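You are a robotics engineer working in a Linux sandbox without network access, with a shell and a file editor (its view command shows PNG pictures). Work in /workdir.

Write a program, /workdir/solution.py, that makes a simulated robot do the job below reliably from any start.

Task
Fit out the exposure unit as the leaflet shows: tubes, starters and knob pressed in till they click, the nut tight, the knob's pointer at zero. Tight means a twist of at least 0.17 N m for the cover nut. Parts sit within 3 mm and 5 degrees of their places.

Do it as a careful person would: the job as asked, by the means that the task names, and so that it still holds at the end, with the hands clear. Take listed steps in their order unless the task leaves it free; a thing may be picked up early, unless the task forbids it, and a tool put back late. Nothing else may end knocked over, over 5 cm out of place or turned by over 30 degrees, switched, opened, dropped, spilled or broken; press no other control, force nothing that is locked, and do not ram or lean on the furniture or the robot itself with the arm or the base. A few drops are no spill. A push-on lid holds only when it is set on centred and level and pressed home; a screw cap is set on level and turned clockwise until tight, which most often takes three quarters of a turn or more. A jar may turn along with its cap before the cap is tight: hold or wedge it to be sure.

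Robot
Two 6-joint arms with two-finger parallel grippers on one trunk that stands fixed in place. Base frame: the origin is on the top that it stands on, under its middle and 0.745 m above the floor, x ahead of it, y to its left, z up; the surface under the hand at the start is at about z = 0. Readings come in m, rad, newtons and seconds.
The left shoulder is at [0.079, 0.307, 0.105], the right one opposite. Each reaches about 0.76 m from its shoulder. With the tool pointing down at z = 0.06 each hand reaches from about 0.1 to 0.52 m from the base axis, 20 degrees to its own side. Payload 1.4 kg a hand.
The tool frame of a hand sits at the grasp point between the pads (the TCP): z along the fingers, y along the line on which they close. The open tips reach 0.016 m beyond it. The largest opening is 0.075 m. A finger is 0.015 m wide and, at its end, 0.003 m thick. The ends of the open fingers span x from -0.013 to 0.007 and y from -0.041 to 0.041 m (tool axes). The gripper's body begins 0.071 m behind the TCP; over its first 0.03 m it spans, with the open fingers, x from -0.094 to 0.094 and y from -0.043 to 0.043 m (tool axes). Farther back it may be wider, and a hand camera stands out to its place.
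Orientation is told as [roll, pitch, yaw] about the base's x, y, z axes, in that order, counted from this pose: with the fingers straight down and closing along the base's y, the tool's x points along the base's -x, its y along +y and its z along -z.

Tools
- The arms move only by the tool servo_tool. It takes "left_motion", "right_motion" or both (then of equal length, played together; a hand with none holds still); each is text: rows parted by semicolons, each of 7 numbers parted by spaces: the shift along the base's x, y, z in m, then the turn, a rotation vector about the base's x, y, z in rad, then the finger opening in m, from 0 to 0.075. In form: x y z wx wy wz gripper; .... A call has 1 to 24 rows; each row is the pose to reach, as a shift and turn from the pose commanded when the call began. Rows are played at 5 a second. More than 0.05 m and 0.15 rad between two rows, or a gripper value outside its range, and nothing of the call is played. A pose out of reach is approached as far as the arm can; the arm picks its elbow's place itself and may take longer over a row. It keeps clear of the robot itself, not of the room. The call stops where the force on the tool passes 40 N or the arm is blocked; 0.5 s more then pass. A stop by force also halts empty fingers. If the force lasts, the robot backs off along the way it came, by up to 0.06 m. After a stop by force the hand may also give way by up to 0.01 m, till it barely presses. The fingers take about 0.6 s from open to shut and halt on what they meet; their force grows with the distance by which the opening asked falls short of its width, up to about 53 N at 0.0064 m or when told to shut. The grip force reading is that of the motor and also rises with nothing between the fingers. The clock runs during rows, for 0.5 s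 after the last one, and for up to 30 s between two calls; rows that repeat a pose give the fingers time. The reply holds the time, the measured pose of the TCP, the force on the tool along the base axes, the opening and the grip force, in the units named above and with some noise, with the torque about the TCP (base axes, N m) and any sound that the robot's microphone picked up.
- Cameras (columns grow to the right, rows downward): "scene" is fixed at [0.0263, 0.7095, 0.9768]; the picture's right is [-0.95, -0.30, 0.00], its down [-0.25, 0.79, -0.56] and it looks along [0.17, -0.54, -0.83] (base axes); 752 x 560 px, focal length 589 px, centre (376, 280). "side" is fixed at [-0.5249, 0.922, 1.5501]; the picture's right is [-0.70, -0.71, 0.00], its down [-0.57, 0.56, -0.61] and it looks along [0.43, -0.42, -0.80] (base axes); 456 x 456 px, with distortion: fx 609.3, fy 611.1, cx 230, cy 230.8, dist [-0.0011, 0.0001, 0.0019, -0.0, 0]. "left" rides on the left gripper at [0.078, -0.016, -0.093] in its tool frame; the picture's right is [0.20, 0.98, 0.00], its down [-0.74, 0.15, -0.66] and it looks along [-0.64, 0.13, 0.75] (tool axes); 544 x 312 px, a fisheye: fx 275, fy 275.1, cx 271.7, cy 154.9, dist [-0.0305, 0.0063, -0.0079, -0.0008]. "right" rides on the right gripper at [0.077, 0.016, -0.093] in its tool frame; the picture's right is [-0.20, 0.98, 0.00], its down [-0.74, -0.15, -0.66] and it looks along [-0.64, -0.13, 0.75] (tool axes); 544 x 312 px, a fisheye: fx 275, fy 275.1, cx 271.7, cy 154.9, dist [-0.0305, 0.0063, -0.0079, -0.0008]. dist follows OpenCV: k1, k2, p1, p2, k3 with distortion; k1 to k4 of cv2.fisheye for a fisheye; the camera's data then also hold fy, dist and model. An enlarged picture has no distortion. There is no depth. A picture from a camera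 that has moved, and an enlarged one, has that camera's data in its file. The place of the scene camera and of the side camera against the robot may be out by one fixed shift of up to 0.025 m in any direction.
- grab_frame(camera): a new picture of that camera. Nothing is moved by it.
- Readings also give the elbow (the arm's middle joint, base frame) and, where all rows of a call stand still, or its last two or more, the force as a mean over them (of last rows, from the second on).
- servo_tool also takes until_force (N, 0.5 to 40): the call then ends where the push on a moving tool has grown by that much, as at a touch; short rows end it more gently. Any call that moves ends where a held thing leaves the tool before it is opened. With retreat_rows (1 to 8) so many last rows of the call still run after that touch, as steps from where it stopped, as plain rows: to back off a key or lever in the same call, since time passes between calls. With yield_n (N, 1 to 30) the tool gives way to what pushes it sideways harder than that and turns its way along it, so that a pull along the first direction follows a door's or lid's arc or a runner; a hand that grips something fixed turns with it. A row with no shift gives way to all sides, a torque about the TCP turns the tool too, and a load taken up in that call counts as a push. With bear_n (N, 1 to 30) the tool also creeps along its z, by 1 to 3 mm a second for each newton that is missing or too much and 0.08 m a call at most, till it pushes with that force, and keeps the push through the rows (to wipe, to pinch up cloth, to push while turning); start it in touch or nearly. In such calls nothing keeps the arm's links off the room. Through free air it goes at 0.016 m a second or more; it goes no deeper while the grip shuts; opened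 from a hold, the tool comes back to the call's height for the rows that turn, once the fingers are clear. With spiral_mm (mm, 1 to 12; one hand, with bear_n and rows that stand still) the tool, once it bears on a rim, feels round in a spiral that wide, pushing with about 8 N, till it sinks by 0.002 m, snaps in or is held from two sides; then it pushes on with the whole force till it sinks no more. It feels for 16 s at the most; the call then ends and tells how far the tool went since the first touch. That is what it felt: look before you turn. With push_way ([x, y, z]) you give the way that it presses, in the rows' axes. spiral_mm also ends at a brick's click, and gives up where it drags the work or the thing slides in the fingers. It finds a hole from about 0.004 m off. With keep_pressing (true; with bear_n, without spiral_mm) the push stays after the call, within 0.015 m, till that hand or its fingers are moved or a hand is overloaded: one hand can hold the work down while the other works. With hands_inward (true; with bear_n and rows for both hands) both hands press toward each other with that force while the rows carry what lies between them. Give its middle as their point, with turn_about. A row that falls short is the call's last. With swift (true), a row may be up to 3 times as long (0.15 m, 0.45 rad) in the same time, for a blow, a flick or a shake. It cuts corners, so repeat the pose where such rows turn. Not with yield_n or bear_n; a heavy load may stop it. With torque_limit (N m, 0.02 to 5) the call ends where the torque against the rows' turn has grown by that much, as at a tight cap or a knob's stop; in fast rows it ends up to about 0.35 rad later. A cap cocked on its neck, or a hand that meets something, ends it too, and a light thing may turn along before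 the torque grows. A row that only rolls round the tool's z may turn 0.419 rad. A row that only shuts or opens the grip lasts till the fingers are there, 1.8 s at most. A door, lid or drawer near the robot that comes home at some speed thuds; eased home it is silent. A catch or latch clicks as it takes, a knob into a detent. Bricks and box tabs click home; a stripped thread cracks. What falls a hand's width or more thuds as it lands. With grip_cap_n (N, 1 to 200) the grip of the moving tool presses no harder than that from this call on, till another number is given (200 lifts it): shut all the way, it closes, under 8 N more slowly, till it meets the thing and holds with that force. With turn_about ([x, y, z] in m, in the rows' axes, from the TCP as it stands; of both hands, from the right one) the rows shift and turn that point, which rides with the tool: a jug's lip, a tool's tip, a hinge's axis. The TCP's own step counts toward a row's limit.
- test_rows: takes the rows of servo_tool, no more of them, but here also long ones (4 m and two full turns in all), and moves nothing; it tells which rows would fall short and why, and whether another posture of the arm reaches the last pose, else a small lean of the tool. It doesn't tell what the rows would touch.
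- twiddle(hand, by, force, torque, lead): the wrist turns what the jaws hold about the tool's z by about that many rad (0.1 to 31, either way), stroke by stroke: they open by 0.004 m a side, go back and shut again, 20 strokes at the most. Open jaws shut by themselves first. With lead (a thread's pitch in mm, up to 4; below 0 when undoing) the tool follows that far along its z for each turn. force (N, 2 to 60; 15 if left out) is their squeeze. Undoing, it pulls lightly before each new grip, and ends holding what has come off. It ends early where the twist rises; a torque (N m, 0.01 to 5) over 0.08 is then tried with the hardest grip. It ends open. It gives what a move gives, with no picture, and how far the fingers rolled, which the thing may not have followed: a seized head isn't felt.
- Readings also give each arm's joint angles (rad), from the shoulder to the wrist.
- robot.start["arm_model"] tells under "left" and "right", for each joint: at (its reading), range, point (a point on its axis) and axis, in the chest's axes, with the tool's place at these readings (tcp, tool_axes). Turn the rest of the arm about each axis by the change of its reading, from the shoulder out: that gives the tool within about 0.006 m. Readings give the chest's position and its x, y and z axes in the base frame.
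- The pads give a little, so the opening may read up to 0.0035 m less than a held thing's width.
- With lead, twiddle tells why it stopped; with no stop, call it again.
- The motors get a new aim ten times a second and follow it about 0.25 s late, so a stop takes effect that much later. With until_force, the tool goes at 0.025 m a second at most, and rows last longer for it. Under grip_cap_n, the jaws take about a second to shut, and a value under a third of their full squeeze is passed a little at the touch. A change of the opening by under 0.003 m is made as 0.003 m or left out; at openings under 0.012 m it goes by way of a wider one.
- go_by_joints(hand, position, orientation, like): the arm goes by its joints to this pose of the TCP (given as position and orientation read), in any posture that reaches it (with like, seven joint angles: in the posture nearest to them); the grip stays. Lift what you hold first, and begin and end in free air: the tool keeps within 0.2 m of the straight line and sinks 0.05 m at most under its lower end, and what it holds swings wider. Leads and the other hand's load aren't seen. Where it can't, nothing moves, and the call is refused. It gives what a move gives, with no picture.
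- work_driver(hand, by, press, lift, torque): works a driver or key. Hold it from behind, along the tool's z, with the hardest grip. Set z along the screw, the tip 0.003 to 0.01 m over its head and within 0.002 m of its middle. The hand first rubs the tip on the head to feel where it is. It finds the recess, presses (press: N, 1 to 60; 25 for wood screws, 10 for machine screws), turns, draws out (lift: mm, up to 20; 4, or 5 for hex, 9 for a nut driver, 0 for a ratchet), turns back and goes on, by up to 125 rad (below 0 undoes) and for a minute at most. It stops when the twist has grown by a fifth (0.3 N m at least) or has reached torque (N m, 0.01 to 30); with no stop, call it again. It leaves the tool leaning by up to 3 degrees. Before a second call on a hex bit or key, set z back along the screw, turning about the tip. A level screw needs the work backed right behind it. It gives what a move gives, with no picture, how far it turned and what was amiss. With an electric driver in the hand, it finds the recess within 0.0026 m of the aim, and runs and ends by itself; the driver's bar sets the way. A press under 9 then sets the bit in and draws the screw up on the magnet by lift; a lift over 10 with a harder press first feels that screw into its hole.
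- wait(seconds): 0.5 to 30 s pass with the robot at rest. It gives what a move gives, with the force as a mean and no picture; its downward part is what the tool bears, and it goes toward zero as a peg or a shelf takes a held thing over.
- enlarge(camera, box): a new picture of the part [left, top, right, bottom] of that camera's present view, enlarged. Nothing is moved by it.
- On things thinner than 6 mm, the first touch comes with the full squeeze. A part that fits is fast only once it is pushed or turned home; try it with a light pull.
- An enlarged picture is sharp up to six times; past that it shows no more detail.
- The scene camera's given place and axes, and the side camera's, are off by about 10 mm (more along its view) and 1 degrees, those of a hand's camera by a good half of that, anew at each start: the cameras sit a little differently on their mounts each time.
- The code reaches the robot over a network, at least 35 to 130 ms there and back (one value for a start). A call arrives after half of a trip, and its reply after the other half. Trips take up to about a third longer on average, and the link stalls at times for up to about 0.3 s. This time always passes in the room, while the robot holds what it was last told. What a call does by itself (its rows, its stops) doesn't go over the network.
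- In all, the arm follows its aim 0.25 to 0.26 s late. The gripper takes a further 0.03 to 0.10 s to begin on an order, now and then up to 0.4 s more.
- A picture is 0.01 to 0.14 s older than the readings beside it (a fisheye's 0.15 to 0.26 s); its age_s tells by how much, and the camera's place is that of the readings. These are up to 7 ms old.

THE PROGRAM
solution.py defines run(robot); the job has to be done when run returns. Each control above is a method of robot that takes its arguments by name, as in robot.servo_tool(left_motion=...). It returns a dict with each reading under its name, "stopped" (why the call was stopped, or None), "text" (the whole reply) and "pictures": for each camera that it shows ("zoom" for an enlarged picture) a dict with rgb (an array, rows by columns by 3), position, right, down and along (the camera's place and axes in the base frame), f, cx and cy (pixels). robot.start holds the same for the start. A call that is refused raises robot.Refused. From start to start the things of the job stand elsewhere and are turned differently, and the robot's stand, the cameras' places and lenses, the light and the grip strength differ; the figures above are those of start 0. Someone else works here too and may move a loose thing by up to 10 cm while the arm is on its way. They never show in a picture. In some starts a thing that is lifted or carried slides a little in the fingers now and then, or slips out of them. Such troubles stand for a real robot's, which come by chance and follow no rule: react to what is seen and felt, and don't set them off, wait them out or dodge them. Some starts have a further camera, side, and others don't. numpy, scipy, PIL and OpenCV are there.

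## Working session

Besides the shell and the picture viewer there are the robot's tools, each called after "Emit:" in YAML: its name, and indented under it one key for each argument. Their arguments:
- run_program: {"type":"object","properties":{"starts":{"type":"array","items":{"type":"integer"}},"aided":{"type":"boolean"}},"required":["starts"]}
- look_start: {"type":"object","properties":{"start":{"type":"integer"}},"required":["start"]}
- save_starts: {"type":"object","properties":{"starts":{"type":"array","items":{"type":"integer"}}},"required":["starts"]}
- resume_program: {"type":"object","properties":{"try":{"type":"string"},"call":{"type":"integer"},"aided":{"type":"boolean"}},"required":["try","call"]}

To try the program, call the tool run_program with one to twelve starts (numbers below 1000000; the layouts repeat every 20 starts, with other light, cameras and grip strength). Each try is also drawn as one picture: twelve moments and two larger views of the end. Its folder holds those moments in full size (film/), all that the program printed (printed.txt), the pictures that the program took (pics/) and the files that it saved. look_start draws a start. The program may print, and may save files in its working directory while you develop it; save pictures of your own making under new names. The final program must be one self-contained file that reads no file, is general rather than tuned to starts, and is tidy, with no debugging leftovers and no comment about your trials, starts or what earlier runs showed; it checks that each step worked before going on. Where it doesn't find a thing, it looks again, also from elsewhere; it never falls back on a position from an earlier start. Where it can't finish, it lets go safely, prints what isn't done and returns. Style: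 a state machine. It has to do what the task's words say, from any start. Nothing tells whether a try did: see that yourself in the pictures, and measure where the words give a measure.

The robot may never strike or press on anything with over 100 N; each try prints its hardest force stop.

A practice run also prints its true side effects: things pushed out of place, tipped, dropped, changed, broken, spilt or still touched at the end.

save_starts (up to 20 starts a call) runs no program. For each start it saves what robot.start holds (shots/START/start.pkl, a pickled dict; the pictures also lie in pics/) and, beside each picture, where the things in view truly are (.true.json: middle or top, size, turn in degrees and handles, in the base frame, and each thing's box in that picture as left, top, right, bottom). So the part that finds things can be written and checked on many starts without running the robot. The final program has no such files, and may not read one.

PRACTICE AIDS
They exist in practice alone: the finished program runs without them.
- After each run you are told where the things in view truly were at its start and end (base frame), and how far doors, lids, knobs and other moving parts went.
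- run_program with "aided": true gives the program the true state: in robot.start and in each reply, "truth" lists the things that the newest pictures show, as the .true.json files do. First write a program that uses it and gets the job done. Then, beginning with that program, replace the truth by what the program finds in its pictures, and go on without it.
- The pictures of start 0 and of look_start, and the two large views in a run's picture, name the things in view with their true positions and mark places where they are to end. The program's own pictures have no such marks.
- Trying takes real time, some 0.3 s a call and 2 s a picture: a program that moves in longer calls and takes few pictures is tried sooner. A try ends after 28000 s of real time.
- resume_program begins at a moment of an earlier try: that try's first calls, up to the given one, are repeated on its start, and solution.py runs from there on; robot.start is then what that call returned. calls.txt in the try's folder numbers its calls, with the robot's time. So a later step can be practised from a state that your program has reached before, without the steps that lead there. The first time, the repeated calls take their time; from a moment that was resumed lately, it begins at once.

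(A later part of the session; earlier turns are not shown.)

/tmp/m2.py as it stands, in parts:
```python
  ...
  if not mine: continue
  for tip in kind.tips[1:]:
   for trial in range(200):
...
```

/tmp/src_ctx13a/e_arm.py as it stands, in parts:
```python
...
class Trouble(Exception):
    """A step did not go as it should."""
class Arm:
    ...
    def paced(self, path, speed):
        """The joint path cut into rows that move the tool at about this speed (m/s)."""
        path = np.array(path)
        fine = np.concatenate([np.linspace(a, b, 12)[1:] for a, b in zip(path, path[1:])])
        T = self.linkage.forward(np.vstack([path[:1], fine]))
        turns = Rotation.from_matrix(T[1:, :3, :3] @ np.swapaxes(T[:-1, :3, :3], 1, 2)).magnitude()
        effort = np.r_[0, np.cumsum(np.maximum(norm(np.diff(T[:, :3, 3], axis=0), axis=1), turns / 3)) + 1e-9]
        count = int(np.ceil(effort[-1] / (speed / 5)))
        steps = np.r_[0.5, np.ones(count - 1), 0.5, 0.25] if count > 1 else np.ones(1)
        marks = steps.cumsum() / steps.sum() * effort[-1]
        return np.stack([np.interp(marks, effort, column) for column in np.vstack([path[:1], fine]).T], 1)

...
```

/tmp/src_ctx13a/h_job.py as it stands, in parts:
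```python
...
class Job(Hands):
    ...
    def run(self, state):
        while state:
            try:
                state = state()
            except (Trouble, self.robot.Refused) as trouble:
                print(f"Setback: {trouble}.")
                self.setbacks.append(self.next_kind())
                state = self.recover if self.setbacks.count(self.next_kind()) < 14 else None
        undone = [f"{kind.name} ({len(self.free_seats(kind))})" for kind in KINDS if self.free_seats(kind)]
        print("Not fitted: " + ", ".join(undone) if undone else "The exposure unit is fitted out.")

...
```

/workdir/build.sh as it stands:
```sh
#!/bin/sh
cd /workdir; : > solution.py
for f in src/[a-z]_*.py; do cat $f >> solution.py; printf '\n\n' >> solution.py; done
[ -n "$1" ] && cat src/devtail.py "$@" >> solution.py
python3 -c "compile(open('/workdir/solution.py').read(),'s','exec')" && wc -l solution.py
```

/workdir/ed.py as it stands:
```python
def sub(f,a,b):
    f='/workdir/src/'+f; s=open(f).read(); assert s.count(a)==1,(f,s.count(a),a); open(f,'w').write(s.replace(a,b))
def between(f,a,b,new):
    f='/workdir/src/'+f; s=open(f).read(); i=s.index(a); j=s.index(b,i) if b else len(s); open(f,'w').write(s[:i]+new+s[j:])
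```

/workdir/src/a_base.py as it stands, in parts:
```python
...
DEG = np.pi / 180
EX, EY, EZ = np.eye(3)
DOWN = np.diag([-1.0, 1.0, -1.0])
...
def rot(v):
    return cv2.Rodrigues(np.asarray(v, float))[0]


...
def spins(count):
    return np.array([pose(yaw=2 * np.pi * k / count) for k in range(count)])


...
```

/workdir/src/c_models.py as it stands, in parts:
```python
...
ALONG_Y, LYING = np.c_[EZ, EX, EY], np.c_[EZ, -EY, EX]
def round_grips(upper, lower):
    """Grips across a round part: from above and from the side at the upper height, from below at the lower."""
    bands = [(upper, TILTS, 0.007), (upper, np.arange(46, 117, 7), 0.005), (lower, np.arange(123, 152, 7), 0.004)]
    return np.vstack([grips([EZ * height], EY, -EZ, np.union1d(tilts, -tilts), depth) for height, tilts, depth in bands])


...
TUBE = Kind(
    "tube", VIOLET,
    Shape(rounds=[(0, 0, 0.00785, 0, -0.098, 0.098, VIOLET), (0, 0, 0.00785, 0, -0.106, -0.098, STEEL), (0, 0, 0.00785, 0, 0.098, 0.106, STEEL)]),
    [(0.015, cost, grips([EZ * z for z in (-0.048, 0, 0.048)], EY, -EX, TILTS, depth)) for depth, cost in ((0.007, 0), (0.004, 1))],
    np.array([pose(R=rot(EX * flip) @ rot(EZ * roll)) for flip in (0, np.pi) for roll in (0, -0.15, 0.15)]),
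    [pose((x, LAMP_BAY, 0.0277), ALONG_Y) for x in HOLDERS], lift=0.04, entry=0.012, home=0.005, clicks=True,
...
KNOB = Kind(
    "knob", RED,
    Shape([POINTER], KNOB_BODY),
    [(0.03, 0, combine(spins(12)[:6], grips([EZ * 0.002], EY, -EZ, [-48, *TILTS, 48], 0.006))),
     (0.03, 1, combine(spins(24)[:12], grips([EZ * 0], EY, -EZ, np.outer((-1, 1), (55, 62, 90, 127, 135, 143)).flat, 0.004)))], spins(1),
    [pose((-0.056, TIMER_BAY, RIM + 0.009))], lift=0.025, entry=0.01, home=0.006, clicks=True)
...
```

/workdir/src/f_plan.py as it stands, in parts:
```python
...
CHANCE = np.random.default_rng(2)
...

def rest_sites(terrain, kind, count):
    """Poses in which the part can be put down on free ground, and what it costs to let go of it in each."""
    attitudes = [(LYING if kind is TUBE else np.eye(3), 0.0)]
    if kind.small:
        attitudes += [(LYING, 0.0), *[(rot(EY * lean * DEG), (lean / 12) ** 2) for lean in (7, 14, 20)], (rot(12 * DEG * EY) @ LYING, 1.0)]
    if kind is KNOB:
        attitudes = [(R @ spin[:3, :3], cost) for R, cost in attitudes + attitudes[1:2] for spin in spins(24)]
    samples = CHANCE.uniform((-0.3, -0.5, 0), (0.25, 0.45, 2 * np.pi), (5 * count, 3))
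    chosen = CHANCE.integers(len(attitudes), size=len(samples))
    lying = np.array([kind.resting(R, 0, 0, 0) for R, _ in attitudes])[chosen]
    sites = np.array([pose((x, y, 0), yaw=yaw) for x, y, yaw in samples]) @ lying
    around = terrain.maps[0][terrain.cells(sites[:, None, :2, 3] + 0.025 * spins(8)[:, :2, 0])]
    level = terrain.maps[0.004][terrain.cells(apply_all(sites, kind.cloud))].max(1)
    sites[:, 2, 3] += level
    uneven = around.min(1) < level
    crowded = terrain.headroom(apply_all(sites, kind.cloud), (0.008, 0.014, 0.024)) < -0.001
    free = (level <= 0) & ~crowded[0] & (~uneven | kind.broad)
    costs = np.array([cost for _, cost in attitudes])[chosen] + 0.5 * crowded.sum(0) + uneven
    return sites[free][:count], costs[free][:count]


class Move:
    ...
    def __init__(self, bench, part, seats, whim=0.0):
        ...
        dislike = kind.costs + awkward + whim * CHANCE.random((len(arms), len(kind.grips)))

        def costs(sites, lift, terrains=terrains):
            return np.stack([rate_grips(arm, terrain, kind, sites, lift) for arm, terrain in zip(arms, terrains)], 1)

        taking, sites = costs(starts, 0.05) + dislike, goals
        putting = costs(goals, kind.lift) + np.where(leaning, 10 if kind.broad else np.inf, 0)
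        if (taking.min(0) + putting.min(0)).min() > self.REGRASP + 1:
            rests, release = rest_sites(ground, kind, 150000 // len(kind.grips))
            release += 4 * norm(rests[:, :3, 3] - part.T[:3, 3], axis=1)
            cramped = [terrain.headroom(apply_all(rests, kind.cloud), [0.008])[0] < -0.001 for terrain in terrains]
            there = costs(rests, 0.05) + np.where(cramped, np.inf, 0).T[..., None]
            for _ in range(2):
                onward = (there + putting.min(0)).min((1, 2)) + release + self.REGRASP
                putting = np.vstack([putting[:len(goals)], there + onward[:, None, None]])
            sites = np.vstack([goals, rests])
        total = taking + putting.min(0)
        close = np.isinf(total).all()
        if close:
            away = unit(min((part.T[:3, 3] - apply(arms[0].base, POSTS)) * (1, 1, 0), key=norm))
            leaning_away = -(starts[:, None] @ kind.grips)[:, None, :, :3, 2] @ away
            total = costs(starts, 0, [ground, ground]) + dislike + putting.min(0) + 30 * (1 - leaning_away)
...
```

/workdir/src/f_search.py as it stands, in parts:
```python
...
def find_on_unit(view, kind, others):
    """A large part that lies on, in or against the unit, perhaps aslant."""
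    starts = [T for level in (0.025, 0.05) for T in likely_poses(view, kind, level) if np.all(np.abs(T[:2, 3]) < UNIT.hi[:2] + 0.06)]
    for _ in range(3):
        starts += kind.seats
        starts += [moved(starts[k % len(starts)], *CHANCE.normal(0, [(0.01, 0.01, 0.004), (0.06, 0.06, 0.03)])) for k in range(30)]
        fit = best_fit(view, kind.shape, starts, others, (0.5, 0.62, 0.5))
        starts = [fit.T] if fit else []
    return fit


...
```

```bash
cd /workdir && cat > e_tmp.py <<'EOF'
from ed import *
sub('c_models.py','np.arange(123, 152, 7)','np.arange(123, 181, 7)')
between('f_plan.py','def rest_sites(','    samples = CHANCE','''def rest_sites(terrain, kind, count, upturned=False):
    """Poses in which the part can be put down on free ground, and what it costs to let go of it in each."""
    attitudes = [(LYING if kind is TUBE else np.eye(3), 0.0)]
    if kind.small:
        attitudes += [(LYING, 0.0), *[(rot(EY * lean * DEG), (lean / 12) ** 2) for lean in (7, 14, 20)]]
        attitudes += [(DOWN, 0.0), (rot(EY * 6 * DEG) @ LYING, 0.3), (rot(EY * 12 * DEG) @ LYING, 1.0)] * upturned
    if kind is KNOB:
        attitudes = [(R @ spin[:3, :3], cost) for R, cost in attitudes + attitudes[1:2] for spin in spins(24)]
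''')
sub('f_plan.py','150000 // len(kind.grips))','150000 // len(kind.grips), upturned=bool(part.T[2, 2] < -0.5))')
sub('f_plan.py','''            for _ in range(2):
                onward''','''            for _ in range(3):
                onward''')
EOF
python3 e_tmp.py; sed -i 's/for tip in kind.tips\[1:\]:/for tip in kind.tips[int(os.environ.get("T",1)):]:/; 1s/^/import os\n/' /tmp/m2.py; (T=3 python3 /tmp/m2.py NUT 1 > /tmp/m2n.txt 2>&1 &  T=2 python3 /tmp/m2.py KNOB 2 > /tmp/m2s.txt 2>&1; wait); cat /tmp/m2n.txt /tmp/m2s.txt
```

```text
0 nut [ 160. -244.   17.] tip 180 ['26.2 r ang 144->tilt 90', '9.3 r ang 60->tilt 14', '0.1 r ang 16->tilt 0'] 5s
1 nut [ 219. -212.   17.] tip 180 ['20.9 r ang 130->tilt 90', '8.0 r ang 53->tilt 7', '0.1 r ang 16->tilt 0'] 5s
2 nut [ 105. -107.    8.] tip 180 ['26.6 r ang 137->tilt 102', '9.3 l ang 53->tilt 14', '0.2 r ang 24->tilt 0'] 5s
3 nut [171. -42.  17.] tip 180 ['23.3 l ang 144->tilt 96', '13.6 r ang 74->tilt 20', '0.1 l ang 16->tilt 0'] 5s
4 nut [249. -96.  17.] tip 180 ['19.2 r ang 130->tilt 90', '7.6 r ang 53->tilt 7', '0.1 l ang 16->tilt 0'] 5s
5 nut [177. -48.  17.] tip 180 ['18.2 r ang 130->tilt 90', '8.0 r ang 53->tilt 7', '0.1 l ang 16->tilt 0'] 5s
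6 nut [130. -53.  17.] tip 180 ['19.9 l ang 144->tilt 96', '7.9 r ang 46->tilt 7', '0.7 r ang 24->tilt 0'] 5s
7 nut [ 150. -123.    8.] tip 180 ['24.7 r ang 137->tilt 96', '11.3 r ang 67->tilt 20', '0.1 r ang 16->tilt 0'] 5s
8 nut [236. -21.  17.] tip 180 ['18.0 r ang 130->tilt 90', '7.8 r ang 53->tilt 7', '0.2 r ang 24->tilt 0'] 5s
9 nut [ 114. -154.    8.] tip 180 ['24.3 l ang 151->tilt 102', '16.2 r ang 90->tilt 90', '8.2 r ang 53->tilt 7', '0.1 r ang 16->tilt 0'] 7s
10 nut [ 198. -177.   17.] tip 180 ['19.7 r ang 130->tilt 90', '9.1 r ang 53->tilt 7', '0.1 r ang 16->tilt 0'] 5s
11 nut [139.  29.   8.] tip 180 ['24.5 r ang 151->tilt 102', '15.1 l ang 81->tilt 90', '7.7 r ang 40->tilt 7', '0.1 l ang 16->tilt 0'] 7s
12 nut [ 234. -177.   17.] tip 180 ['19.4 r ang 130->tilt 90', '8.3 r ang 53->tilt 7', '0.1 r ang 16->tilt 0'] 5s
13 nut [ 159. -228.   17.] tip 180 ['23.5 r ang 144->tilt 96', '8.4 r ang 53->tilt 7', '0.1 r ang 16->tilt 0'] 5s
14 nut [ 141. -105.   17.] tip 180 ['18.4 r ang 130->tilt 90', '8.5 r ang 53->tilt 7', '0.1 r ang 16->tilt 0'] 5s
15 nut [156.  45.   8.] tip 180 ['25.4 r ang 137->tilt 102', '15.6 r ang 95->tilt 90', '7.9 r ang 46->tilt 7', '0.2 l ang 24->tilt 0'] 7s
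16 nut [195.  34.  17.] tip 180 ['19.8 r ang 130->tilt 90', '8.1 l ang 40->tilt 7', '0.1 l ang 16->tilt 0'] 5s
17 nut [188. -82.  17.] tip 180 ['18.9 r ang 130->tilt 90', '8.1 r ang 53->tilt 7', '0.1 l ang 16->tilt 0'] 5s
18 nut [ 150. -274.   17.] tip 180 ['41.5 r ang 144->tilt 90', '9.0 r ang 53->tilt 7', '0.1 r ang 16->tilt 0'] 5s
19 nut [101. -66.   8.] tip 180 ['25.2 r ang 151->tilt 102', '11.9 l ang 60->tilt 20', '0.1 l ang 16->tilt 0'] 5s
0 knob [ 181. -309.   18.] tip 180 ['22.9 r ang 143->tilt 96', '10.8 r ang 55->tilt 14', '0.1 r ang 16->tilt 0'] 4s
2 knob [ 230. -318.   18.] tip 180 ['21.9 r ang 135->tilt 102', '9.5 r ang 55->tilt 14', '0.1 r ang 16->tilt 0'] 4s
4 knob [ 188. -247.   18.] tip 180 ['22.4 r ang 143->tilt 90', '10.9 r ang 62->tilt 14', '0.1 r ang 16->tilt 0'] 4s
6 knob [ 221. -166.   18.] tip 180 ['20.8 r ang 127->tilt 90', '9.7 r ang 55->tilt 14', '0.2 r ang 24->tilt 0'] 5s
8 knob [ 247. -223.   18.] tip 180 ['19.3 r ang 135->tilt 90', '10.5 r ang 55->tilt 14', '0.2 r ang 16->tilt 0'] 4s
10 knob [ 195. -336.   18.] tip 180 ['20.6 r ang 143->tilt 96', '11.0 r ang 62->tilt 20', '0.1 r ang 16->tilt 0'] 5s
12 knob [ 187. -269.   18.] tip 180 ['26.2 r ang 143->tilt 102', '11.5 r ang 55->tilt 14', '0.1 r ang 16->tilt 0'] 5s
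14 knob [ 133. -260.   18.] tip 180 ['38.6 r ang 143->tilt 102', '16.8 r ang 90->tilt 90', '10.4 r ang 55->tilt 14', '0.1 r ang 16->tilt 0'] 7s
16 knob [138. -83.   9.] tip 180 ['21.7 r ang 135->tilt 96', '8.9 r ang 48->tilt 0', '0.1 l ang 16->tilt 0'] 5s
18 knob [ 257. -233.   18.] tip 180 ['20.3 r ang 135->tilt 96', '9.5 r ang 55->tilt 14', '0.1 r ang 16->tilt 0'] 5s
```

```bash
cd /workdir && cat > e_tmp.py <<'EOF'
from ed import *
sub('e_arm.py','''        path = np.array(path)
        fine =''','''        path = np.array(path)
        if np.isnan(path).any():
            raise Trouble(f"the {self.name} arm cannot reach there")
        fine =''')
sub('h_job.py','''            except (Trouble, self.robot.Refused) as trouble:
''','''            except (Trouble, self.robot.Refused, ArithmeticError, LookupError, ValueError) as trouble:
''')
EOF
python3 e_tmp.py; sed -n 133,168p src/g_skills.py; cat expE.py; cat rp.py | head -60; ls runs/023_start113 | head -5; ls runs/023_start113/ck* | tail -5; ls runs/023_start103/ck* | tail -12; ls runs/023_start108/ck* | tail -22
```

```text
    def see_held(self, arm, view):
        """Finds out how the part sits in the fingers: still as it was taken, or slid and swung between the pads.
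        One that is held by its edge may have sagged as well."""
        kind, tool, others = arm.held.kind, arm.tool, self.bodies(arm.held)
        T, pads = tool @ arm.taken, tool @ pose(0.01 * EZ)
        overhang = (T[:3, 3] - pads[:3, 3]) @ tool[:3, 1]
        sags = np.outer((0, 2.5 * DEG, 5 * DEG)[:1 + 2 * (abs(overhang) > 0.05)], np.sign(overhang) * np.cross(EZ, tool[:3, 1]))

        def belief(T, slide, sway, swing):
            about = lever(T[:3, 3] - pads[:3, 3])
            return about @ spread((slide, 0.0003, slide), (sway, swing, 1), tool[:3, :3]) @ about.T

        cov = belief(T, 0.001, 1, 1.5)
        fit = locate(view, kind.shape, T, arm.doubt(T, cov, True), others)
        if fit.support < 0.8:
            swings = np.outer(np.linspace(-10, 10, 21) * min(0.0025 / kind.radius, 1.5 * DEG), tool[:3, 1])
            poses = [moved(pads, turn=swing + sag) @ inv(pads) @ T for swing in swings for sag in sags]
            least = max(fit.support + 0.08, 0.4), max(likeness(view, kind.shape, fit.T, others)[0] - 0.1, 0.55)
            merit, still = 0.0, T
            for _, start in search(view, kind.shape, poses, grid(0.014, 0.001, tool[:3, 0], tool[:3, 2]), 3, others, keep=3 * len(sags)):
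                wide = belief(start, 0.003, len(sags), 4)
                slid = Fit([view], kind.shape, start, arm.doubt(start, wide, True), others, widths=(5, 3, 1.5, 1))
                odd = 0.6 * norm(gap(slid.T, still)[3:]) * kind.small
                match = np.array([slid.support - odd, likeness(view, kind.shape, slid.T, others)[0]])
                if np.all(match > least) and match.sum() > merit:
                    T, cov, fit, merit, arm.taken = start, wide, slid, match.sum(), inv(tool) @ slid.T
        seen = fit.support > 0.25
        if seen:
            T = arm.learn(view, T, cov, fit, carried=True)
            arm.grip = inv(arm.tool) @ T
            if kind is not COVER:
                slide = inv(T) @ put_right(view, kind, T, others)
                arm.grip, arm.taken = arm.grip @ slide, arm.taken @ slide
        return seen

    def see_pointer(self, arm, knob):
RESUME = ['/workdir/runs/011_start3/ck_0672_finish.pkl']
def finish(self):
    part = [p for p in self.parts if p.kind is KNOB][0]; seat = KNOB.seats[0]
    arm, tools = self.turning_arc(part, seat)
    mid = tools[len(tools) // 2]
    log('ARC', arm.name, len(tools), 'z', mid[:3, 2])
    self.travel(arm, arm.links_for(raised(mid, 0.03)))
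    def tr(tag):
        v = arm.photo(apply(seat, KNOB.shape.points * 1.6)); pickle.dump((v.rgb, v.T, v.f, v.c, v.cover[0][1], arm.width), open('knob_%d.pkl' % STATE['n'], 'wb'))
        log('KNOB', tag, [(t['centre'], t['yaw'], t['tilt']) for t in truth_all() if t['name'] in ('timer knob', 'exposure unit')])
    self.see_unit(arm, arm.photo()); tr('before')
    arm.set_fingers(0.042); arm.slide(mid); tr('low')
    arm.set_fingers(0, 14)
    at = arm.links
    for a in (3, 6, 9, 12, 9, 6, 3):
        T = seat @ pose(yaw=a * DEG) @ inv(seat) @ mid
        arm.follow(arm.links_for(T[None]), free=False)
        log('  turn', a, 'yaw %.1f' % (gap(arm.tool, mid)[5] / DEG), 'twist %.2f' % arm.twist, 'F', arm.force); tr(a)
    arm.relax(); arm.set_fingers(0.042); arm.go(lifted(arm, arm.links, 0.045), 0.06); tr('after')
Job.finish = finish
# replay a recorded run with the program that made it; HOOK file is exec'd in its namespace first
import sys, os, pickle, glob, json, re, ast
import numpy as np
from PIL import Image
class End(BaseException): pass
class Replay:
    class Refused(Exception): pass
    def __init__(s, run, last=10**9):
        s.run = run; s.start = pickle.load(open('/workdir/shots/%d/start.pkl' % int(run.split('start')[-1]), 'rb'))
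        s.trace = {e['n']: e for e in pickle.load(open(run + '/trace.pkl', 'rb'))}
        s.files = sorted([f for f in glob.glob(run + '/pics/*.png') if not os.path.basename(f).startswith('000')], key=lambda f: int(os.path.basename(f).split('_')[0]))
        s.n = s.k = 0; s.last = last; s.warned = False
        s.calls = [l.split()[3] for l in open(run + '/calls.txt') if l[0].isdigit()]
    def step(s, name):
        s.n += 1
        if s.n > s.last or s.n > len(s.calls): raise End
        if s.calls[s.n - 1] != name: print('DIVERGED', s.n, name); raise End
    def servo_tool(s, **kw):
        s.step('servo_tool')
        if s.n not in s.trace: raise s.Refused('refused')
        e = s.trace[s.n]; r = dict(text=e['text'], stopped=e['stopped'])
        if kw != e['kw'] and not s.warned: print('differs from', s.n); s.warned = True
        for l in e['text'].split('\n'):
            k, _, v = l.partition(': ')
            try: r[k] = ast.literal_eval(v)
            except Exception: pass
        return r
    def test_rows(s, **kw):
        s.step('test_rows'); l = [l for l in open(s.run + '/log.txt') if l.startswith('[%d]   TEXT test_rows' % s.n)]
        return dict(text=l[0], stopped=None)
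    def pic(s, name):
        s.step(name); f = s.files[s.k]; s.k += 1
        d = json.load(open(f[:-4] + '.json')); d['rgb'] = np.array(Image.open(f).convert('RGB'))
        return dict(text='', stopped=None, pictures={f[:-4].split('_')[-1]: d})
    def grab_frame(s, **kw): return s.pic('grab_frame')
    def enlarge(s, **kw): return s.pic('enlarge')
if __name__ == '__main__':
    run = os.path.abspath(sys.argv[1]); hook = open(sys.argv[2]).read(); last = int(sys.argv[3]) if len(sys.argv) > 3 else 10**9
    out = '/tmp/rp/' + os.path.basename(run); os.makedirs(out, exist_ok=True); os.chdir(out)
    ns = dict(__name__='__main__', RUN=run); exec(open(run + '/solution.py').read(), ns); exec(hook, ns)
    try: ns['run'](Replay(run, last))
    except End: pass
calls.txt
ck_0055_choose.pkl
ck_0066_seat.pkl
ck_0080_check.pkl
ck_0082_choose.pkl
runs/023_start113/ck_0340_seat.pkl
runs/023_start113/ck_0354_check.pkl
runs/023_start113/ck_0356_choose.pkl
runs/023_start113/ck_0377_choose.pkl
runs/023_start113/ck_0387_seat.pkl
runs/023_start103/ck_0419_choose.pkl
runs/023_start103/ck_0438_choose.pkl
runs/023_start103/ck_0467_choose.pkl
runs/023_start103/ck_0476_choose.pkl
runs/023_start103/ck_0483_choose.pkl
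runs/023_start103/ck_0489_choose.pkl
runs/023_start103/ck_0496_choose.pkl
runs/023_start103/ck_0503_choose.pkl
runs/023_start103/ck_0510_choose.pkl
runs/023_start103/ck_0517_choose.pkl
runs/023_start103/ck_0527_choose.pkl
runs/023_start103/ck_0527_finish.pkl
runs/023_start108/ck_0528_choose.pkl
runs/023_start108/ck_0545_choose.pkl
runs/023_start108/ck_0561_choose.pkl
runs/023_start108/ck_0607_choose.pkl
runs/023_start108/ck_0674_choose.pkl
runs/023_start108/ck_0707_choose.pkl
runs/023_start108/ck_0769_choose.pkl
runs/023_start108/ck_0777_choose.pkl
runs/023_start108/ck_0798_choose.pkl
runs/023_start108/ck_0822_choose.pkl
runs/023_start108/ck_0838_seat.pkl
runs/023_start108/ck_0851_tighten.pkl
runs/023_start108/ck_0983_check.pkl
runs/023_start108/ck_0985_choose.pkl
runs/023_start108/ck_0997_seat.pkl
runs/023_start108/ck_1014_dial.pkl
runs/023_start108/ck_1017_check.pkl
runs/023_start108/ck_1019_choose.pkl
runs/023_start108/ck_1031_seat.pkl
runs/023_start108/ck_1043_check.pkl
runs/023_start108/ck_1047_choose.pkl
runs/023_start108/ck_1047_finish.pkl
```

```bash
cd /workdir && grep -n "STATE\|TROUBLE\|NOTE" runs/023_start103/log.txt | awk -F'[][]' '$2>=415 && $2<=480' | cut -c1-200; grep -n "STATE\|TROUBLE\|NOTE" runs/023_start108/log.txt | awk -F'[][]' '$2>=500 && $2<=620' | cut -c1-200; ls runs/023_start103 | grep -v "^f0\|^ck_"; sed -n '465,470p' runs/023_start103/calls.txt; head -3 runs/023_start103/calls.txt
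```

```text
443:[417] STATE check t 860 cpu 148
448:[419] STATE choose t 860 cpu 149
449:[419] STATE fetch t 860 cpu 151 nut right cost 15.8 (-213.5 -289.7 2.8) -> (-77.6 -412.6 11.8) grip (10.8 0.0 0.7) z [ 0.0307 -0.2056 -0.9781]
460:[429] STATE shift t 882 cpu 155
465:[438] STATE choose t 903 cpu 157
466:[438] STATE fetch t 903 cpu 160 nut right cost 7.8 (-76.9 -411.2 11.8) -> (-117.7 -229.5 8.9) grip (-8.8 0.0 9.6) z [ 0.7146  0.0821 -0.6947]
478:[450] STATE shift t 929 cpu 163
480:[451] TROUBLE Trouble('the right arm was stopped: stopped in row 21 (right hand): the held thing left the tool; the commanded pose is now the measured one')
481:[451] STATE recover t 935 cpu 163
483:[454] STATE take_bearings t 940 cpu 163
487:[458] STATE survey t 948 cpu 164
492:[467]  NOTE nut (-53.1 -319.6 8.0) up -1.00 sup 0.75 shown 1.00 truth-est (-3.9 -2.4 -0.0) yaw 26.0 tilt 180
493:[467] STATE choose t 965 cpu 168
494:[467] TROUBLE Trouble('no way was found to grip the nut')
495:[467] STATE recover t 965 cpu 171
496:[467] STATE take_bearings t 965 cpu 171
499:[471] STATE survey t 982 cpu 172
501:[476]  NOTE nut (-52.1 -320.5 8.0) up -1.00 sup 0.83 shown 1.00 truth-est (-4.9 -1.5 -0.0) yaw 26.0 tilt 180
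502:[476] STATE choose t 992 cpu 173
503:[476] TROUBLE Trouble('no way was found to grip the nut')
504:[476] STATE recover t 992 cpu 176
505:[476] STATE take_bearings t 992 cpu 176
508:[479] STATE survey t 1004 cpu 177
508:[528] STATE choose t 1131 cpu 185
509:[528] TROUBLE Trouble('no nut was found')
510:[528] STATE recover t 1131 cpu 185
511:[528] STATE take_bearings t 1131 cpu 185
514:[530] STATE survey t 1136 cpu 185
523:[545]  NOTE nut (-128.3 -207.1 11.8) up 0.00 sup 0.54 shown 1.00 truth-est (1.3 0.1 -1.8) yaw 158.0 tilt 50
524:[545] STATE choose t 1162 cpu 192
525:[545] STATE fetch t 1162 cpu 195 nut right cost 15.5 (-128.3 -207.1 11.8) -> (28.3 -415.1 11.8) grip (10.2 6.4 0.0) z [ 0.5266 -0.0593 -0.848 ]
527:[548] TROUBLE Trouble('the nut is not where it was')
528:[548] STATE recover t 1174 cpu 196
529:[548] STATE take_bearings t 1174 cpu 196
532:[552] STATE survey t 1184 cpu 196
538:[561]  NOTE nut (-129.0 -206.3 11.8) up 0.00 sup 0.58 shown 1.00 truth-est (2.0 -0.7 -1.8) yaw 158.0 tilt 50
539:[561] STATE choose t 1197 cpu 200
540:[561] STATE fetch t 1197 cpu 203 nut right cost 11.3 (-129.0 -206.3 11.8) -> (-149.0 -228.8 9.6) grip (-9.5 0.0 8.5) z [ 0.6763  0.2451 -0.6947]
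542:[565] TROUBLE Trouble('the nut is not where it was')
543:[565] STATE recover t 1210 cpu 203
544:[565] STATE take_bearings t 1210 cpu 203
547:[569] STATE survey t 1221 cpu 204
564:[607]  NOTE nut (-124.8 -197.2 8.0) up -1.00 sup 0.51 shown 1.00 truth-est (-2.2 -9.8 2.0) yaw 158.0 tilt 50
565:[607] STATE choose t 1306 cpu 215
566:[607] TROUBLE Trouble('no way was found to grip the nut')
567:[607] STATE recover t 1306 cpu 218
568:[607] STATE take_bearings t 1306 cpu 218
571:[611] STATE survey t 1321 cpu 218
calls.txt
film
film.png
log.txt
pics
printed.txt
solution.py
trace.pkl
465 965.4 s servo_tool
466 965.5 s grab_frame
467 965.6 s enlarge
468 975.0 s servo_tool
469 980.6 s servo_tool
470 981.8 s servo_tool
1 3.5 s servo_tool
2 3.5 s enlarge
3 7.1 s servo_tool
```

```bash
cd /workdir && cat > expJ.py <<'EOF'
RESUME = ['/workdir/runs/023_start103/ck_0467_choose.pkl', '/workdir/runs/023_start108/ck_0528_choose.pkl']
EOF
./build.sh expJ.py
```

```text
2286 solution.py
```

Emit:
resume_program:
  try: "023_start103"
  call: 467
  aided: true

```text
start 103: the program ran to its end; ended at 1593 s after 256 calls; force stops 0; side effects: none; picture: runs/024_start103/film.png
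truly, at the start (base frame, m): reflector middle [0.45, -0.155, 0.021], turned -54.0 degrees; timer cover middle [0.44, 0.033, 0.022], turned -90.0 degrees; framed pane middle [0.503, 0.646, 0.018], turned -69.0 degrees; cover nut middle [0.169, -0.039, 0.011], turned 85.0 degrees; timer knob middle [0.24, -0.166, 0.018], turned -173.0 degrees; ultraviolet tube middle [0.216, 0.575, 0.028], turned -90.0 degrees; lamp starter middle [0.274, 0.048, 0.02], turned 152.0 degrees; ultraviolet tube middle [0.252, 0.575, 0.028], turned -90.0 degrees; lamp starter middle [0.295, -0.079, 0.027], turned -90.0 degrees; ultraviolet tube middle [0.288, 0.575, 0.028], turned -90.0 degrees; lamp starter middle [0.295, -0.133, 0.027], turned -90.0 degrees; ultraviolet tube middle [0.324, 0.575, 0.028], turned -90.0 degrees; lamp starter middle [0.285, -0.196, 0.02], turned 49.0 degrees; exposure unit middle [0.38, 0.25, 0.042], turned -90.0 degrees; exposure unit job board middle [0.47, 0.25, 0.005], turned -90.0 degrees; exposure unit leaflet middle [0.651, 0.25, 0.142], turned -90.0 degrees
truly, at the end (base frame, m): reflector middle [0.379, 0.291, 0.027], turned -90.0 degrees; timer cover middle [0.38, 0.127, 0.069], turned -90.0 degrees; framed pane middle [0.38, 0.291, 0.065], turned -90.0 degrees; cover nut middle [0.38, 0.128, 0.072], turned 174.0 degrees; timer knob middle [0.324, 0.127, 0.073], turned -90.0 degrees; ultraviolet tube middle [0.313, 0.291, 0.037], turned 90.0 degrees; lamp starter middle [0.404, 0.128, 0.035], turned 177.0 degrees; ultraviolet tube middle [0.447, 0.291, 0.037], turned -90.0 degrees; lamp starter middle [0.311, 0.128, 0.035], turned -45.0 degrees; ultraviolet tube middle [0.409, 0.291, 0.037], turned 90.0 degrees; lamp starter middle [0.356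, 0.128, 0.035], turned -60.0 degrees; ultraviolet tube middle [0.351, 0.291, 0.037], turned 90.0 degrees; lamp starter middle [0.449, 0.128, 0.035], turned -46.0 degrees; tube rest middle [0.27, 0.575, 0.018], turned -90.0 degrees; exposure unit middle [0.38, 0.25, 0.042], turned -90.0 degrees; exposure unit job board middle [0.47, 0.25, 0.005], turned -90.0 degrees
The exposure unit is fitted out.
calls 723 t 1593 cpu 53 mem 182
```

```bash
cd /workdir && grep "STATE\|TROUBLE\|NOTE\|HOLD\|fingers" runs/024_start103/log.txt | head -40 | cut -c1-200
```

```text
[467] STATE choose t 965 cpu 1
[467] STATE fetch t 965 cpu 4 nut left cost 18.8 (-53.1 -319.6 8.0) -> (-90.1 -409.6 12.6) grip (7.1 -0.0 -10.7) z [ 0.0945 -0.7371 -0.6691]
[472]   fingers left (np.float64(0.035199999999999995),) width 0.0349 0.1 moved (-0.3 -0.2 -0.0)(-0.1 0.1 -0.0)
[477]   fingers left (0, 200) width 0.0223 56.2 moved (0.2 -0.5 0.0)(-0.2 -0.1 -0.0)
[479]   HOLD  grip (-0.3 0.0 0.8)(-0.2 0.3 -0.0) truth-est (-0.3 -0.3 0.0) yaw 26.0 tilt 178
[479] STATE shift t 992 cpu 8
[487]   fingers left (0.0342,) width 0.0342 0.0 moved (0.5 0.3 0.0)(-0.0 0.0 0.0)
[488] STATE choose t 1016 cpu 10
[488] STATE fetch t 1016 cpu 13 nut right cost 8.1 (-88.3 -409.6 11.8) -> (-140.4 -330.7 8.9) grip (-8.8 0.0 9.6) z [ 0.6839 -0.223  -0.6947]
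[494]   fingers right (np.float64(0.035199999999999995),) width 0.0349 0.1 moved (-0.1 -0.1 -0.1)(-0.0 0.1 -0.1)
[498]   fingers right (0, 200) width 0.0213 55.9 moved (0.2 0.4 0.3)(0.5 0.2 -0.0)
[500]   HOLD  grip (2.2 -0.1 0.0)(-0.5 2.1 -0.0) truth-est (-0.5 2.6 -3.7) yaw -172.0 tilt 90
[500] STATE shift t 1043 cpu 17
[509]   fingers right (0.033299999999999996,) width 0.0333 0.0 moved (-0.0 0.1 -0.0)(-0.0 0.0 0.0)
[510] STATE choose t 1067 cpu 19
[510] STATE fetch t 1067 cpu 19 nut left cost 0.1 (-138.8 -331.3 8.0) -> (0.0 -122.0 67.0) grip (-2.5 0.0 11.7) z [ 0.2756  0.     -0.9613]
[513]   fingers left (0.075,) width 0.0747 0.1 moved (0.6 -0.9 -0.0)(-0.1 -0.2 0.0)
[515]   fingers left (np.float64(0.035199999999999995),) width 0.0347 0.1 moved (-0.2 -0.2 -0.0)(0.0 0.0 -0.0)
[522]   fingers left (0, 200) width 0.0213 56.1 moved (-0.0 0.0 0.2)(0.0 0.0 0.0)
[524]   HOLD (-140.0 -205.9 -13.7)(0.4 0.0 -0.0) grip (-0.3 0.0 0.3)(0.1 0.3 0.0) truth-est (-0.0 -0.1 -0.3) yaw -175.0 tilt 0
[524] STATE seat t 1093 cpu 22
[528]   HOLD (-0.2 0.3 23.1)(-0.1 -2.6 -0.0) grip (-0.1 0.1 2.1)(-0.0 2.8 0.0) truth-est (0.2 -0.3 -0.1) yaw -157.0 tilt 3
[530]   HOLD (-2.6 4.4 14.6)(-9.7 -17.2 -0.0) grip (-0.1 0.1 2.1)(-0.0 2.8 0.0) truth-est (-0.4 -0.4 -0.6) yaw -155.0 tilt 20
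[534] STATE release t 1122 cpu 26
[536]   fingers left (0.033299999999999996,) width 0.0333 0.0 moved (0.3 1.1 0.0)(-0.0 0.1 0.2)
[537] STATE tighten t 1126 cpu 26
[540]   fingers left (np.float64(0.035199999999999995),) width 0.0363 0.0 moved (-0.3 -0.5 -0.1)(0.2 -0.0 -0.0)
[543]   fingers left (0, 25) width 0.0217 21.8 moved (1.6 1.0 -0.4)(-0.0 -0.0 0.1)
[546]   fingers left (np.float64(0.035199999999999995), 25) width 0.0348 0.1 moved (1.9 2.7 -0.2)(0.0 0.2 -0.0)
[549]   fingers left (0, 25) width 0.0228 21.5 moved (-0.0 -0.0 0.1)(0.0 0.0 0.1)
[552]   fingers left (np.float64(0.035199999999999995), 25) width 0.0357 0.1 moved (0.2 0.1 -3.1)(0.2 0.4 -0.2)
[555]   fingers left (0, 25) width 0.0229 21.2 moved (-0.0 -0.1 -0.0)(-0.0 0.0 0.1)
[558]   fingers left (np.float64(0.035199999999999995), 25) width 0.0349 0.1 moved (0.6 0.3 0.0)(-0.0 -0.1 -0.2)
[561]   fingers left (0, 25) width 0.0217 21.7 moved (-1.1 0.9 0.8)(0.2 0.3 0.2)
[564]   fingers left (np.float64(0.035199999999999995), 25) width 0.0348 0.1 moved (1.1 -0.1 0.2)(-0.1 -0.3 -0.5)
[567]   fingers left (0, 25) width 0.0226 21.7 moved (0.4 -0.6 0.1)(0.0 0.0 0.2)
[570]   fingers left (np.float64(0.035199999999999995), 25) width 0.0354 0.1 moved (0.5 0.3 -0.1)(-0.0 -0.1 -0.2)
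[573]   fingers left (0, 25) width 0.0229 20.6 moved (-0.0 -0.0 0.8)(-0.0 0.1 0.1)
[576]   fingers left (np.float64(0.035199999999999995), 25) width 0.0349 0.1 moved (0.3 0.2 -0.2)(0.0 0.0 -0.3)
[579]   fingers left (0, 25) width 0.0222 20.5 moved (0.9 -1.0 -0.0)(-0.1 -0.0 0.4)
```

Emit:
resume_program:
  try: "023_start108"
  call: 528
  aided: true

```text
start 108: the program ran to its end; ended at 1701 s after 245 calls; force stops 0; side effects: none; picture: runs/025_start108/film.png
truly, at the start (base frame, m): reflector middle [0.467, -0.283, 0.021], turned -108.0 degrees; timer cover middle [0.44, -0.067, 0.022], turned -90.0 degrees; framed pane middle [0.544, 0.534, 0.018], turned -121.0 degrees; cover nut middle [0.188, -0.075, 0.017], turned 163.0 degrees; timer knob middle [0.235, -0.225, 0.018], turned -160.0 degrees; ultraviolet tube middle [0.216, 0.475, 0.028], turned -90.0 degrees; lamp starter middle [0.289, -0.071, 0.02], turned 163.0 degrees; ultraviolet tube middle [0.252, 0.475, 0.028], turned -90.0 degrees; lamp starter middle [0.295, -0.179, 0.027], turned -90.0 degrees; ultraviolet tube middle [0.288, 0.475, 0.028], turned -90.0 degrees; lamp starter middle [0.295, -0.233, 0.027], turned -90.0 degrees; ultraviolet tube middle [0.324, 0.475, 0.028], turned -90.0 degrees; lamp starter middle [0.253, -0.292, 0.02], turned -46.0 degrees; tube rest middle [0.27, 0.475, 0.018], turned -90.0 degrees; exposure unit middle [0.38, 0.15, 0.042], turned -90.0 degrees; exposure unit job board middle [0.47, 0.15, 0.005], turned -90.0 degrees
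truly, at the end (base frame, m): reflector middle [0.379, 0.192, 0.027], turned -90.0 degrees; timer cover middle [0.379, 0.029, 0.069], turned -90.0 degrees; framed pane middle [0.38, 0.19, 0.065], turned -90.0 degrees; cover nut middle [0.38, 0.028, 0.072], turned 137.0 degrees; timer knob middle [0.323, 0.029, 0.073], turned -91.0 degrees; ultraviolet tube middle [0.409, 0.191, 0.037], turned 90.0 degrees; lamp starter middle [0.404, 0.028, 0.035], turned -167.0 degrees; ultraviolet tube middle [0.313, 0.191, 0.037], turned 90.0 degrees; lamp starter middle [0.356, 0.028, 0.035], turned -180.0 degrees; ultraviolet tube middle [0.447, 0.191, 0.037], turned 90.0 degrees; lamp starter middle [0.311, 0.028, 0.035], turned 179.0 degrees; ultraviolet tube middle [0.351, 0.191, 0.037], turned 90.0 degrees; lamp starter middle [0.449, 0.028, 0.035], turned -105.0 degrees; tube rest middle [0.27, 0.475, 0.018], turned -90.0 degrees; exposure unit middle [0.38, 0.15, 0.042], turned -90.0 degrees; exposure unit job board middle [0.47, 0.15, 0.005], turned -90.0 degrees
Setback: no nut was found.
The exposure unit is fitted out.
calls 773 t 1700 cpu 33 mem 183
```

```bash
cd /workdir && grep "STATE\|TROUBLE\|NOTE\|HOLD" runs/025_start108/log.txt | head -16 | cut -c1-200; cat > expJ.py <<'EOF'
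RESUME = ['/workdir/runs/023_start113/ck_0387_seat.pkl']
EOF
./build.sh expJ.py
```

```text
[528] STATE choose t 1131 cpu 2
[528] TROUBLE Trouble('no nut was found')
[528] STATE recover t 1131 cpu 2
[528] STATE take_bearings t 1131 cpu 2
[531] STATE survey t 1138 cpu 2
[534]  NOTE nut (-127.9 -206.5 10.9) up 0.65 sup 0.77 shown 1.00 truth-est (0.9 -0.5 -0.9) yaw 158.0 tilt 50
[534] STATE choose t 1141 cpu 4
[534] STATE fetch t 1141 cpu 6 nut right cost 8.4 (-127.9 -206.5 10.9) -> (-126.8 -202.0 8.9) grip (-7.9 0.0 10.6) z [ 0.5198  0.3548 -0.7771]
[546]   HOLD  grip (1.0 -0.0 -0.3)(0.1 0.2 0.0) truth-est (-0.4 0.7 -0.5) yaw 158.0 tilt 50
[546] STATE shift t 1166 cpu 8
[555] STATE choose t 1184 cpu 9
[555] STATE fetch t 1184 cpu 9 nut left cost 0.5 (-125.7 -200.8 8.0) -> (0.0 -122.0 67.0) grip (-3.7 0.0 11.2) z [ 0.4067  0.     -0.9135]
[568]   HOLD (-124.1 -76.4 -8.2)(0.7 0.4 -0.0) grip (0.7 0.0 -1.4)(-0.3 -0.1 -0.0) truth-est (0.1 0.4 -0.8) yaw 177.0 tilt 1
[568] STATE seat t 1207 cpu 12
[573]   HOLD (0.3 -0.2 24.0)(0.1 -0.3 0.0) grip (0.7 0.0 -1.4)(-0.3 -0.0 -0.0) truth-est (0.7 0.2 -0.0) yaw -172.0 tilt 0
[575]   HOLD (3.7 2.8 15.3)(-9.8 17.4 0.0) grip (0.7 0.1 -1.4)(-0.2 0.0 -0.0) truth-est (0.3 0.2 -0.3) yaw -173.0 tilt 20
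2286 solution.py
```

Emit:
resume_program:
  try: "023_start113"
  call: 387
  aided: true

```text
start 113: the program ran to its end; ended at 1707 s after 347 calls; force stops 0; side effects: none; picture: runs/026_start113/film.png
truly, at the start (base frame, m): reflector middle [0.485, -0.279, 0.021], turned -179.0 degrees; timer cover middle [0.39, -0.117, 0.022], turned -90.0 degrees; framed pane middle [0.471, 0.472, 0.018], turned -14.0 degrees; cover nut middle [0.155, -0.224, 0.017], turned -178.0 degrees; timer knob middle [0.152, -0.275, 0.018], turned 80.0 degrees; ultraviolet tube middle [0.166, 0.425, 0.028], turned -90.0 degrees; lamp starter middle [0.201, -0.137, 0.02], turned -141.0 degrees; ultraviolet tube middle [0.202, 0.425, 0.028], turned -90.0 degrees; lamp starter middle [0.254, -0.182, 0.02], turned 72.0 degrees; ultraviolet tube middle [0.238, 0.425, 0.028], turned -90.0 degrees; lamp starter middle [0.207, -0.336, 0.02], turned 12.0 degrees; ultraviolet tube middle [0.274, 0.425, 0.028], turned -90.0 degrees; lamp starter middle [0.28, -0.362, 0.02], turned -164.0 degrees; tube rest middle [0.22, 0.425, 0.018], turned -90.0 degrees; exposure unit middle [0.33, 0.1, 0.042], turned -90.0 degrees; exposure unit job board middle [0.42, 0.1, 0.005], turned -90.0 degrees
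truly, at the end (base frame, m): reflector middle [0.33, 0.142, 0.027], turned -90.0 degrees; timer cover middle [0.33, -0.022, 0.069], turned -90.0 degrees; framed pane middle [0.33, 0.142, 0.065], turned -90.0 degrees; cover nut middle [0.33, -0.022, 0.072], turned -104.0 degrees; timer knob middle [0.274, -0.022, 0.073], turned -91.0 degrees; ultraviolet tube middle [0.359, 0.141, 0.037], turned 90.0 degrees; lamp starter middle [0.354, -0.022, 0.035], turned 171.0 degrees; ultraviolet tube middle [0.397, 0.141, 0.037], turned 90.0 degrees; lamp starter middle [0.261, -0.022, 0.035], turned -167.0 degrees; ultraviolet tube middle [0.263, 0.141, 0.037], turned 90.0 degrees; lamp starter middle [0.399, -0.022, 0.035], turned 177.0 degrees; ultraviolet tube middle [0.301, 0.141, 0.037], turned 90.0 degrees; lamp starter middle [0.306, -0.022, 0.035], turned 175.0 degrees; tube rest middle [0.221, 0.425, 0.018], turned -90.0 degrees; exposure unit middle [0.33, 0.1, 0.042], turned -90.0 degrees; exposure unit job board middle [0.42, 0.1, 0.005], turned -90.0 degrees
Setback: the nut is not where it was.
Setback: the left arm was stopped: stopped in row 9 (left hand): the held thing left the tool; the commanded pose is now the measured one.
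The exposure unit is fitted out.
calls 734 t 1707 cpu 58 mem 195
```

```bash
cd /workdir; grep "STATE\|TROUBLE" runs/026_start113/log.txt | grep -B3 -A3 TROUBLE | cut -c1-180; awk 'length>132 {print FILENAME": "FNR": "length}' src/[a-z]_*.py | wc -l; awk 'length>132 {print FILENAME":"FNR": "$0}' src/[a-z]_*.py
```

```text
[489] STATE check t 1082 cpu 20
[491] STATE choose t 1082 cpu 21
[491] STATE fetch t 1082 cpu 23 nut right cost 10.0 (-176.3 -326.7 8.0) -> (-91.4 -299.0 8.0) grip (4.8 0.0 10.6) z [-0.0401  0.5284 -0.848 ]
[498] TROUBLE Trouble('the nut is not where it was')
[498] STATE recover t 1098 cpu 24
[501] STATE take_bearings t 1104 cpu 24
[505] STATE survey t 1111 cpu 25
--
[678] STATE check t 1588 cpu 45
[680] STATE choose t 1588 cpu 46
[680] STATE fetch t 1588 cpu 46 pane left cost 1.3 (161.6 376.8 9.0) -> (0.0 41.0 60.0) grip (89.0 -32.8 13.7) z [-0.     -0.2756 -0.9613]
[695] TROUBLE Trouble('the left arm was stopped: stopped in row 9 (left hand): the held thing left the tool; the commanded pose is now the measured one')
[695] STATE recover t 1619 cpu 47
[698] STATE take_bearings t 1624 cpu 47
[701] STATE survey t 1630 cpu 47
22
src/c_models.py:9:          *[box(-0.1, 0.1, s * 0.161, s * 0.165, 0, RIM, BLUE) for s in (-1, 1)], box(-0.096, 0.096, -0.083, -0.079, FLOOR, RIM, BLUE)]
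src/c_models.py:137:     Shape([box(-0.0945, 0.0945, -0.0925, 0.0925, -0.012, -0.011, STEEL), box(-0.0018, 0.0018, -0.0925, 0.0925, -0.011, 0.0115, STEEL),
src/c_models.py:144:     Shape(rounds=[(0, 0, 0.00785, 0, -0.098, 0.098, VIOLET), (0, 0, 0.00785, 0, -0.106, -0.098, STEEL), (0, 0, 0.00785, 0, 0.098, 0.106, STEEL)]),
src/c_models.py:151:     Shape(rounds=[(0, 0, 0.01065, 0, -0.017, 0.0027, WHITE), (0, 0, 0.01065, 0, 0.0027, 0.0096, GREEN), (0, 0, 0.01065, 0, 0.0096, 0.017, WHITE)]),
src/c_models.py:171:      (0.03, 1, combine(spins(24)[:12], grips([EZ * 0], EY, -EZ, np.outer((-1, 1), (55, 62, 90, 127, 135, 143)).flat, 0.004)))], spins(1),
src/c_models.py:177:     [(0.012, 0, combine(spins(2), grips([(*middle + along * np.cross(across, EZ)[:2], 0.003 + abs(tilt) * 7e-5)], across, -EZ, [tilt], 0.006)))
src/c_models.py:187: TUBE_REST = Shape([box(-0.18, -0.04, y0, y1, 0, top, BLACK) for y0, y1, top in ((0.255, 0.395, 0.004), (0.255, 0.265, 0.018), (0.385, 0.395, 0.018))])
src/d_linkage.py:75:         masses = [(1, 1.0, (p2 + p3) / 2), (2, 0.9, (p3 + p4) / 2), (2, 0.45, p4), (3, 0.4, p5), (5, 0.9, p5 + 0.05 * T[..., :3, 2])]
src/f_plan.py:57:         cost[k] += np.interp(terrain.clearance(apply_all(tools[k], body)), (0.004, 0.008, 0.014, 0.024), (4, 1.5, 0.5, 0), left=np.inf)
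src/f_search.py:86:     starts = [T for level in (0.025, 0.05) for T in likely_poses(view, kind, level) if np.all(np.abs(T[:2, 3]) < UNIT.hi[:2] + 0.06)]
src/f_search.py:125:     fits = [Fit([view], REFLECTOR.shape, T @ pose(0.006 * k * EY), spread(0.002, 0.5), others, widths=(3, 1.5, 1)) for k in range(-3, 4)]
src/f_search.py:142:     kept, turned_over = (Fit([view], NUT.shape, option, spread(0.002, 2), others, widths=(5, 3, 1.5, 1)) for option in (T, T @ pose(0.005 * EZ, DOWN)))
src/g_skills.py:5: ATTITUDES = combine(spins(24), np.array([pose(R=DOWN @ rot((a * DEG, b * DEG, 0))) for a in range(-30, 31, 15) for b in range(-30, 31, 15)]))
src/g_skills.py:152:             for _, start in search(view, kind.shape, poses, grid(0.014, 0.001, tool[:3, 0], tool[:3, 2]), 3, others, keep=3 * len(sags)):
src/g_skills.py:198:             view.blank_out([(LEAFLET, self.board), (STAND, arm.base), *known, *doubtful] + [(UNIT, pose())] * (find is find_on_table))
src/g_skills.py:210:         view.blank_out([(LEAFLET, self.board), (STAND, arm.base), *[(part.kind.shape, part.T) for part in self.parts if part.kind.small]])
src/g_skills.py:347:                 steps = [(height + dip * axes.sum() + 0.003, -leeway, tilt), (height, -leeway, tilt), (height, leeway + 0.002, tilt),
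src/g_skills.py:354:         """The poses by which the held part, leaning, hooks the rim of a round fit, slides till that centres it, and rights itself."""
src/g_skills.py:361:             steps = [(0.005, before, tilt), (-deep, before, tilt), (-deep - 0.0005, past, tilt), (-deep - 0.0015, 0.6 * past, 0 * tilt),
src/g_skills.py:363:             poses = np.array([moved(seat @ foot, (kind.entry + z) * EZ + shift * onward, turn) for z, shift, turn in steps]) @ inv(foot)
src/g_skills.py:398:         ring = [moved(seat, (0.003 * np.cos(a), 0.003 * np.sin(a), kind.drop), turn * np.sin(2.5 * a) * EZ) for a in np.linspace(0, 4 * np.pi, 17)]
src/h_job.py:66:             arm = self.look_at((*place, 0.01), 0.25 if kind and kind.small else 0.3, roll=CHANCE.uniform(-1.5, 1.5) if again or self.setbacks else None)
```

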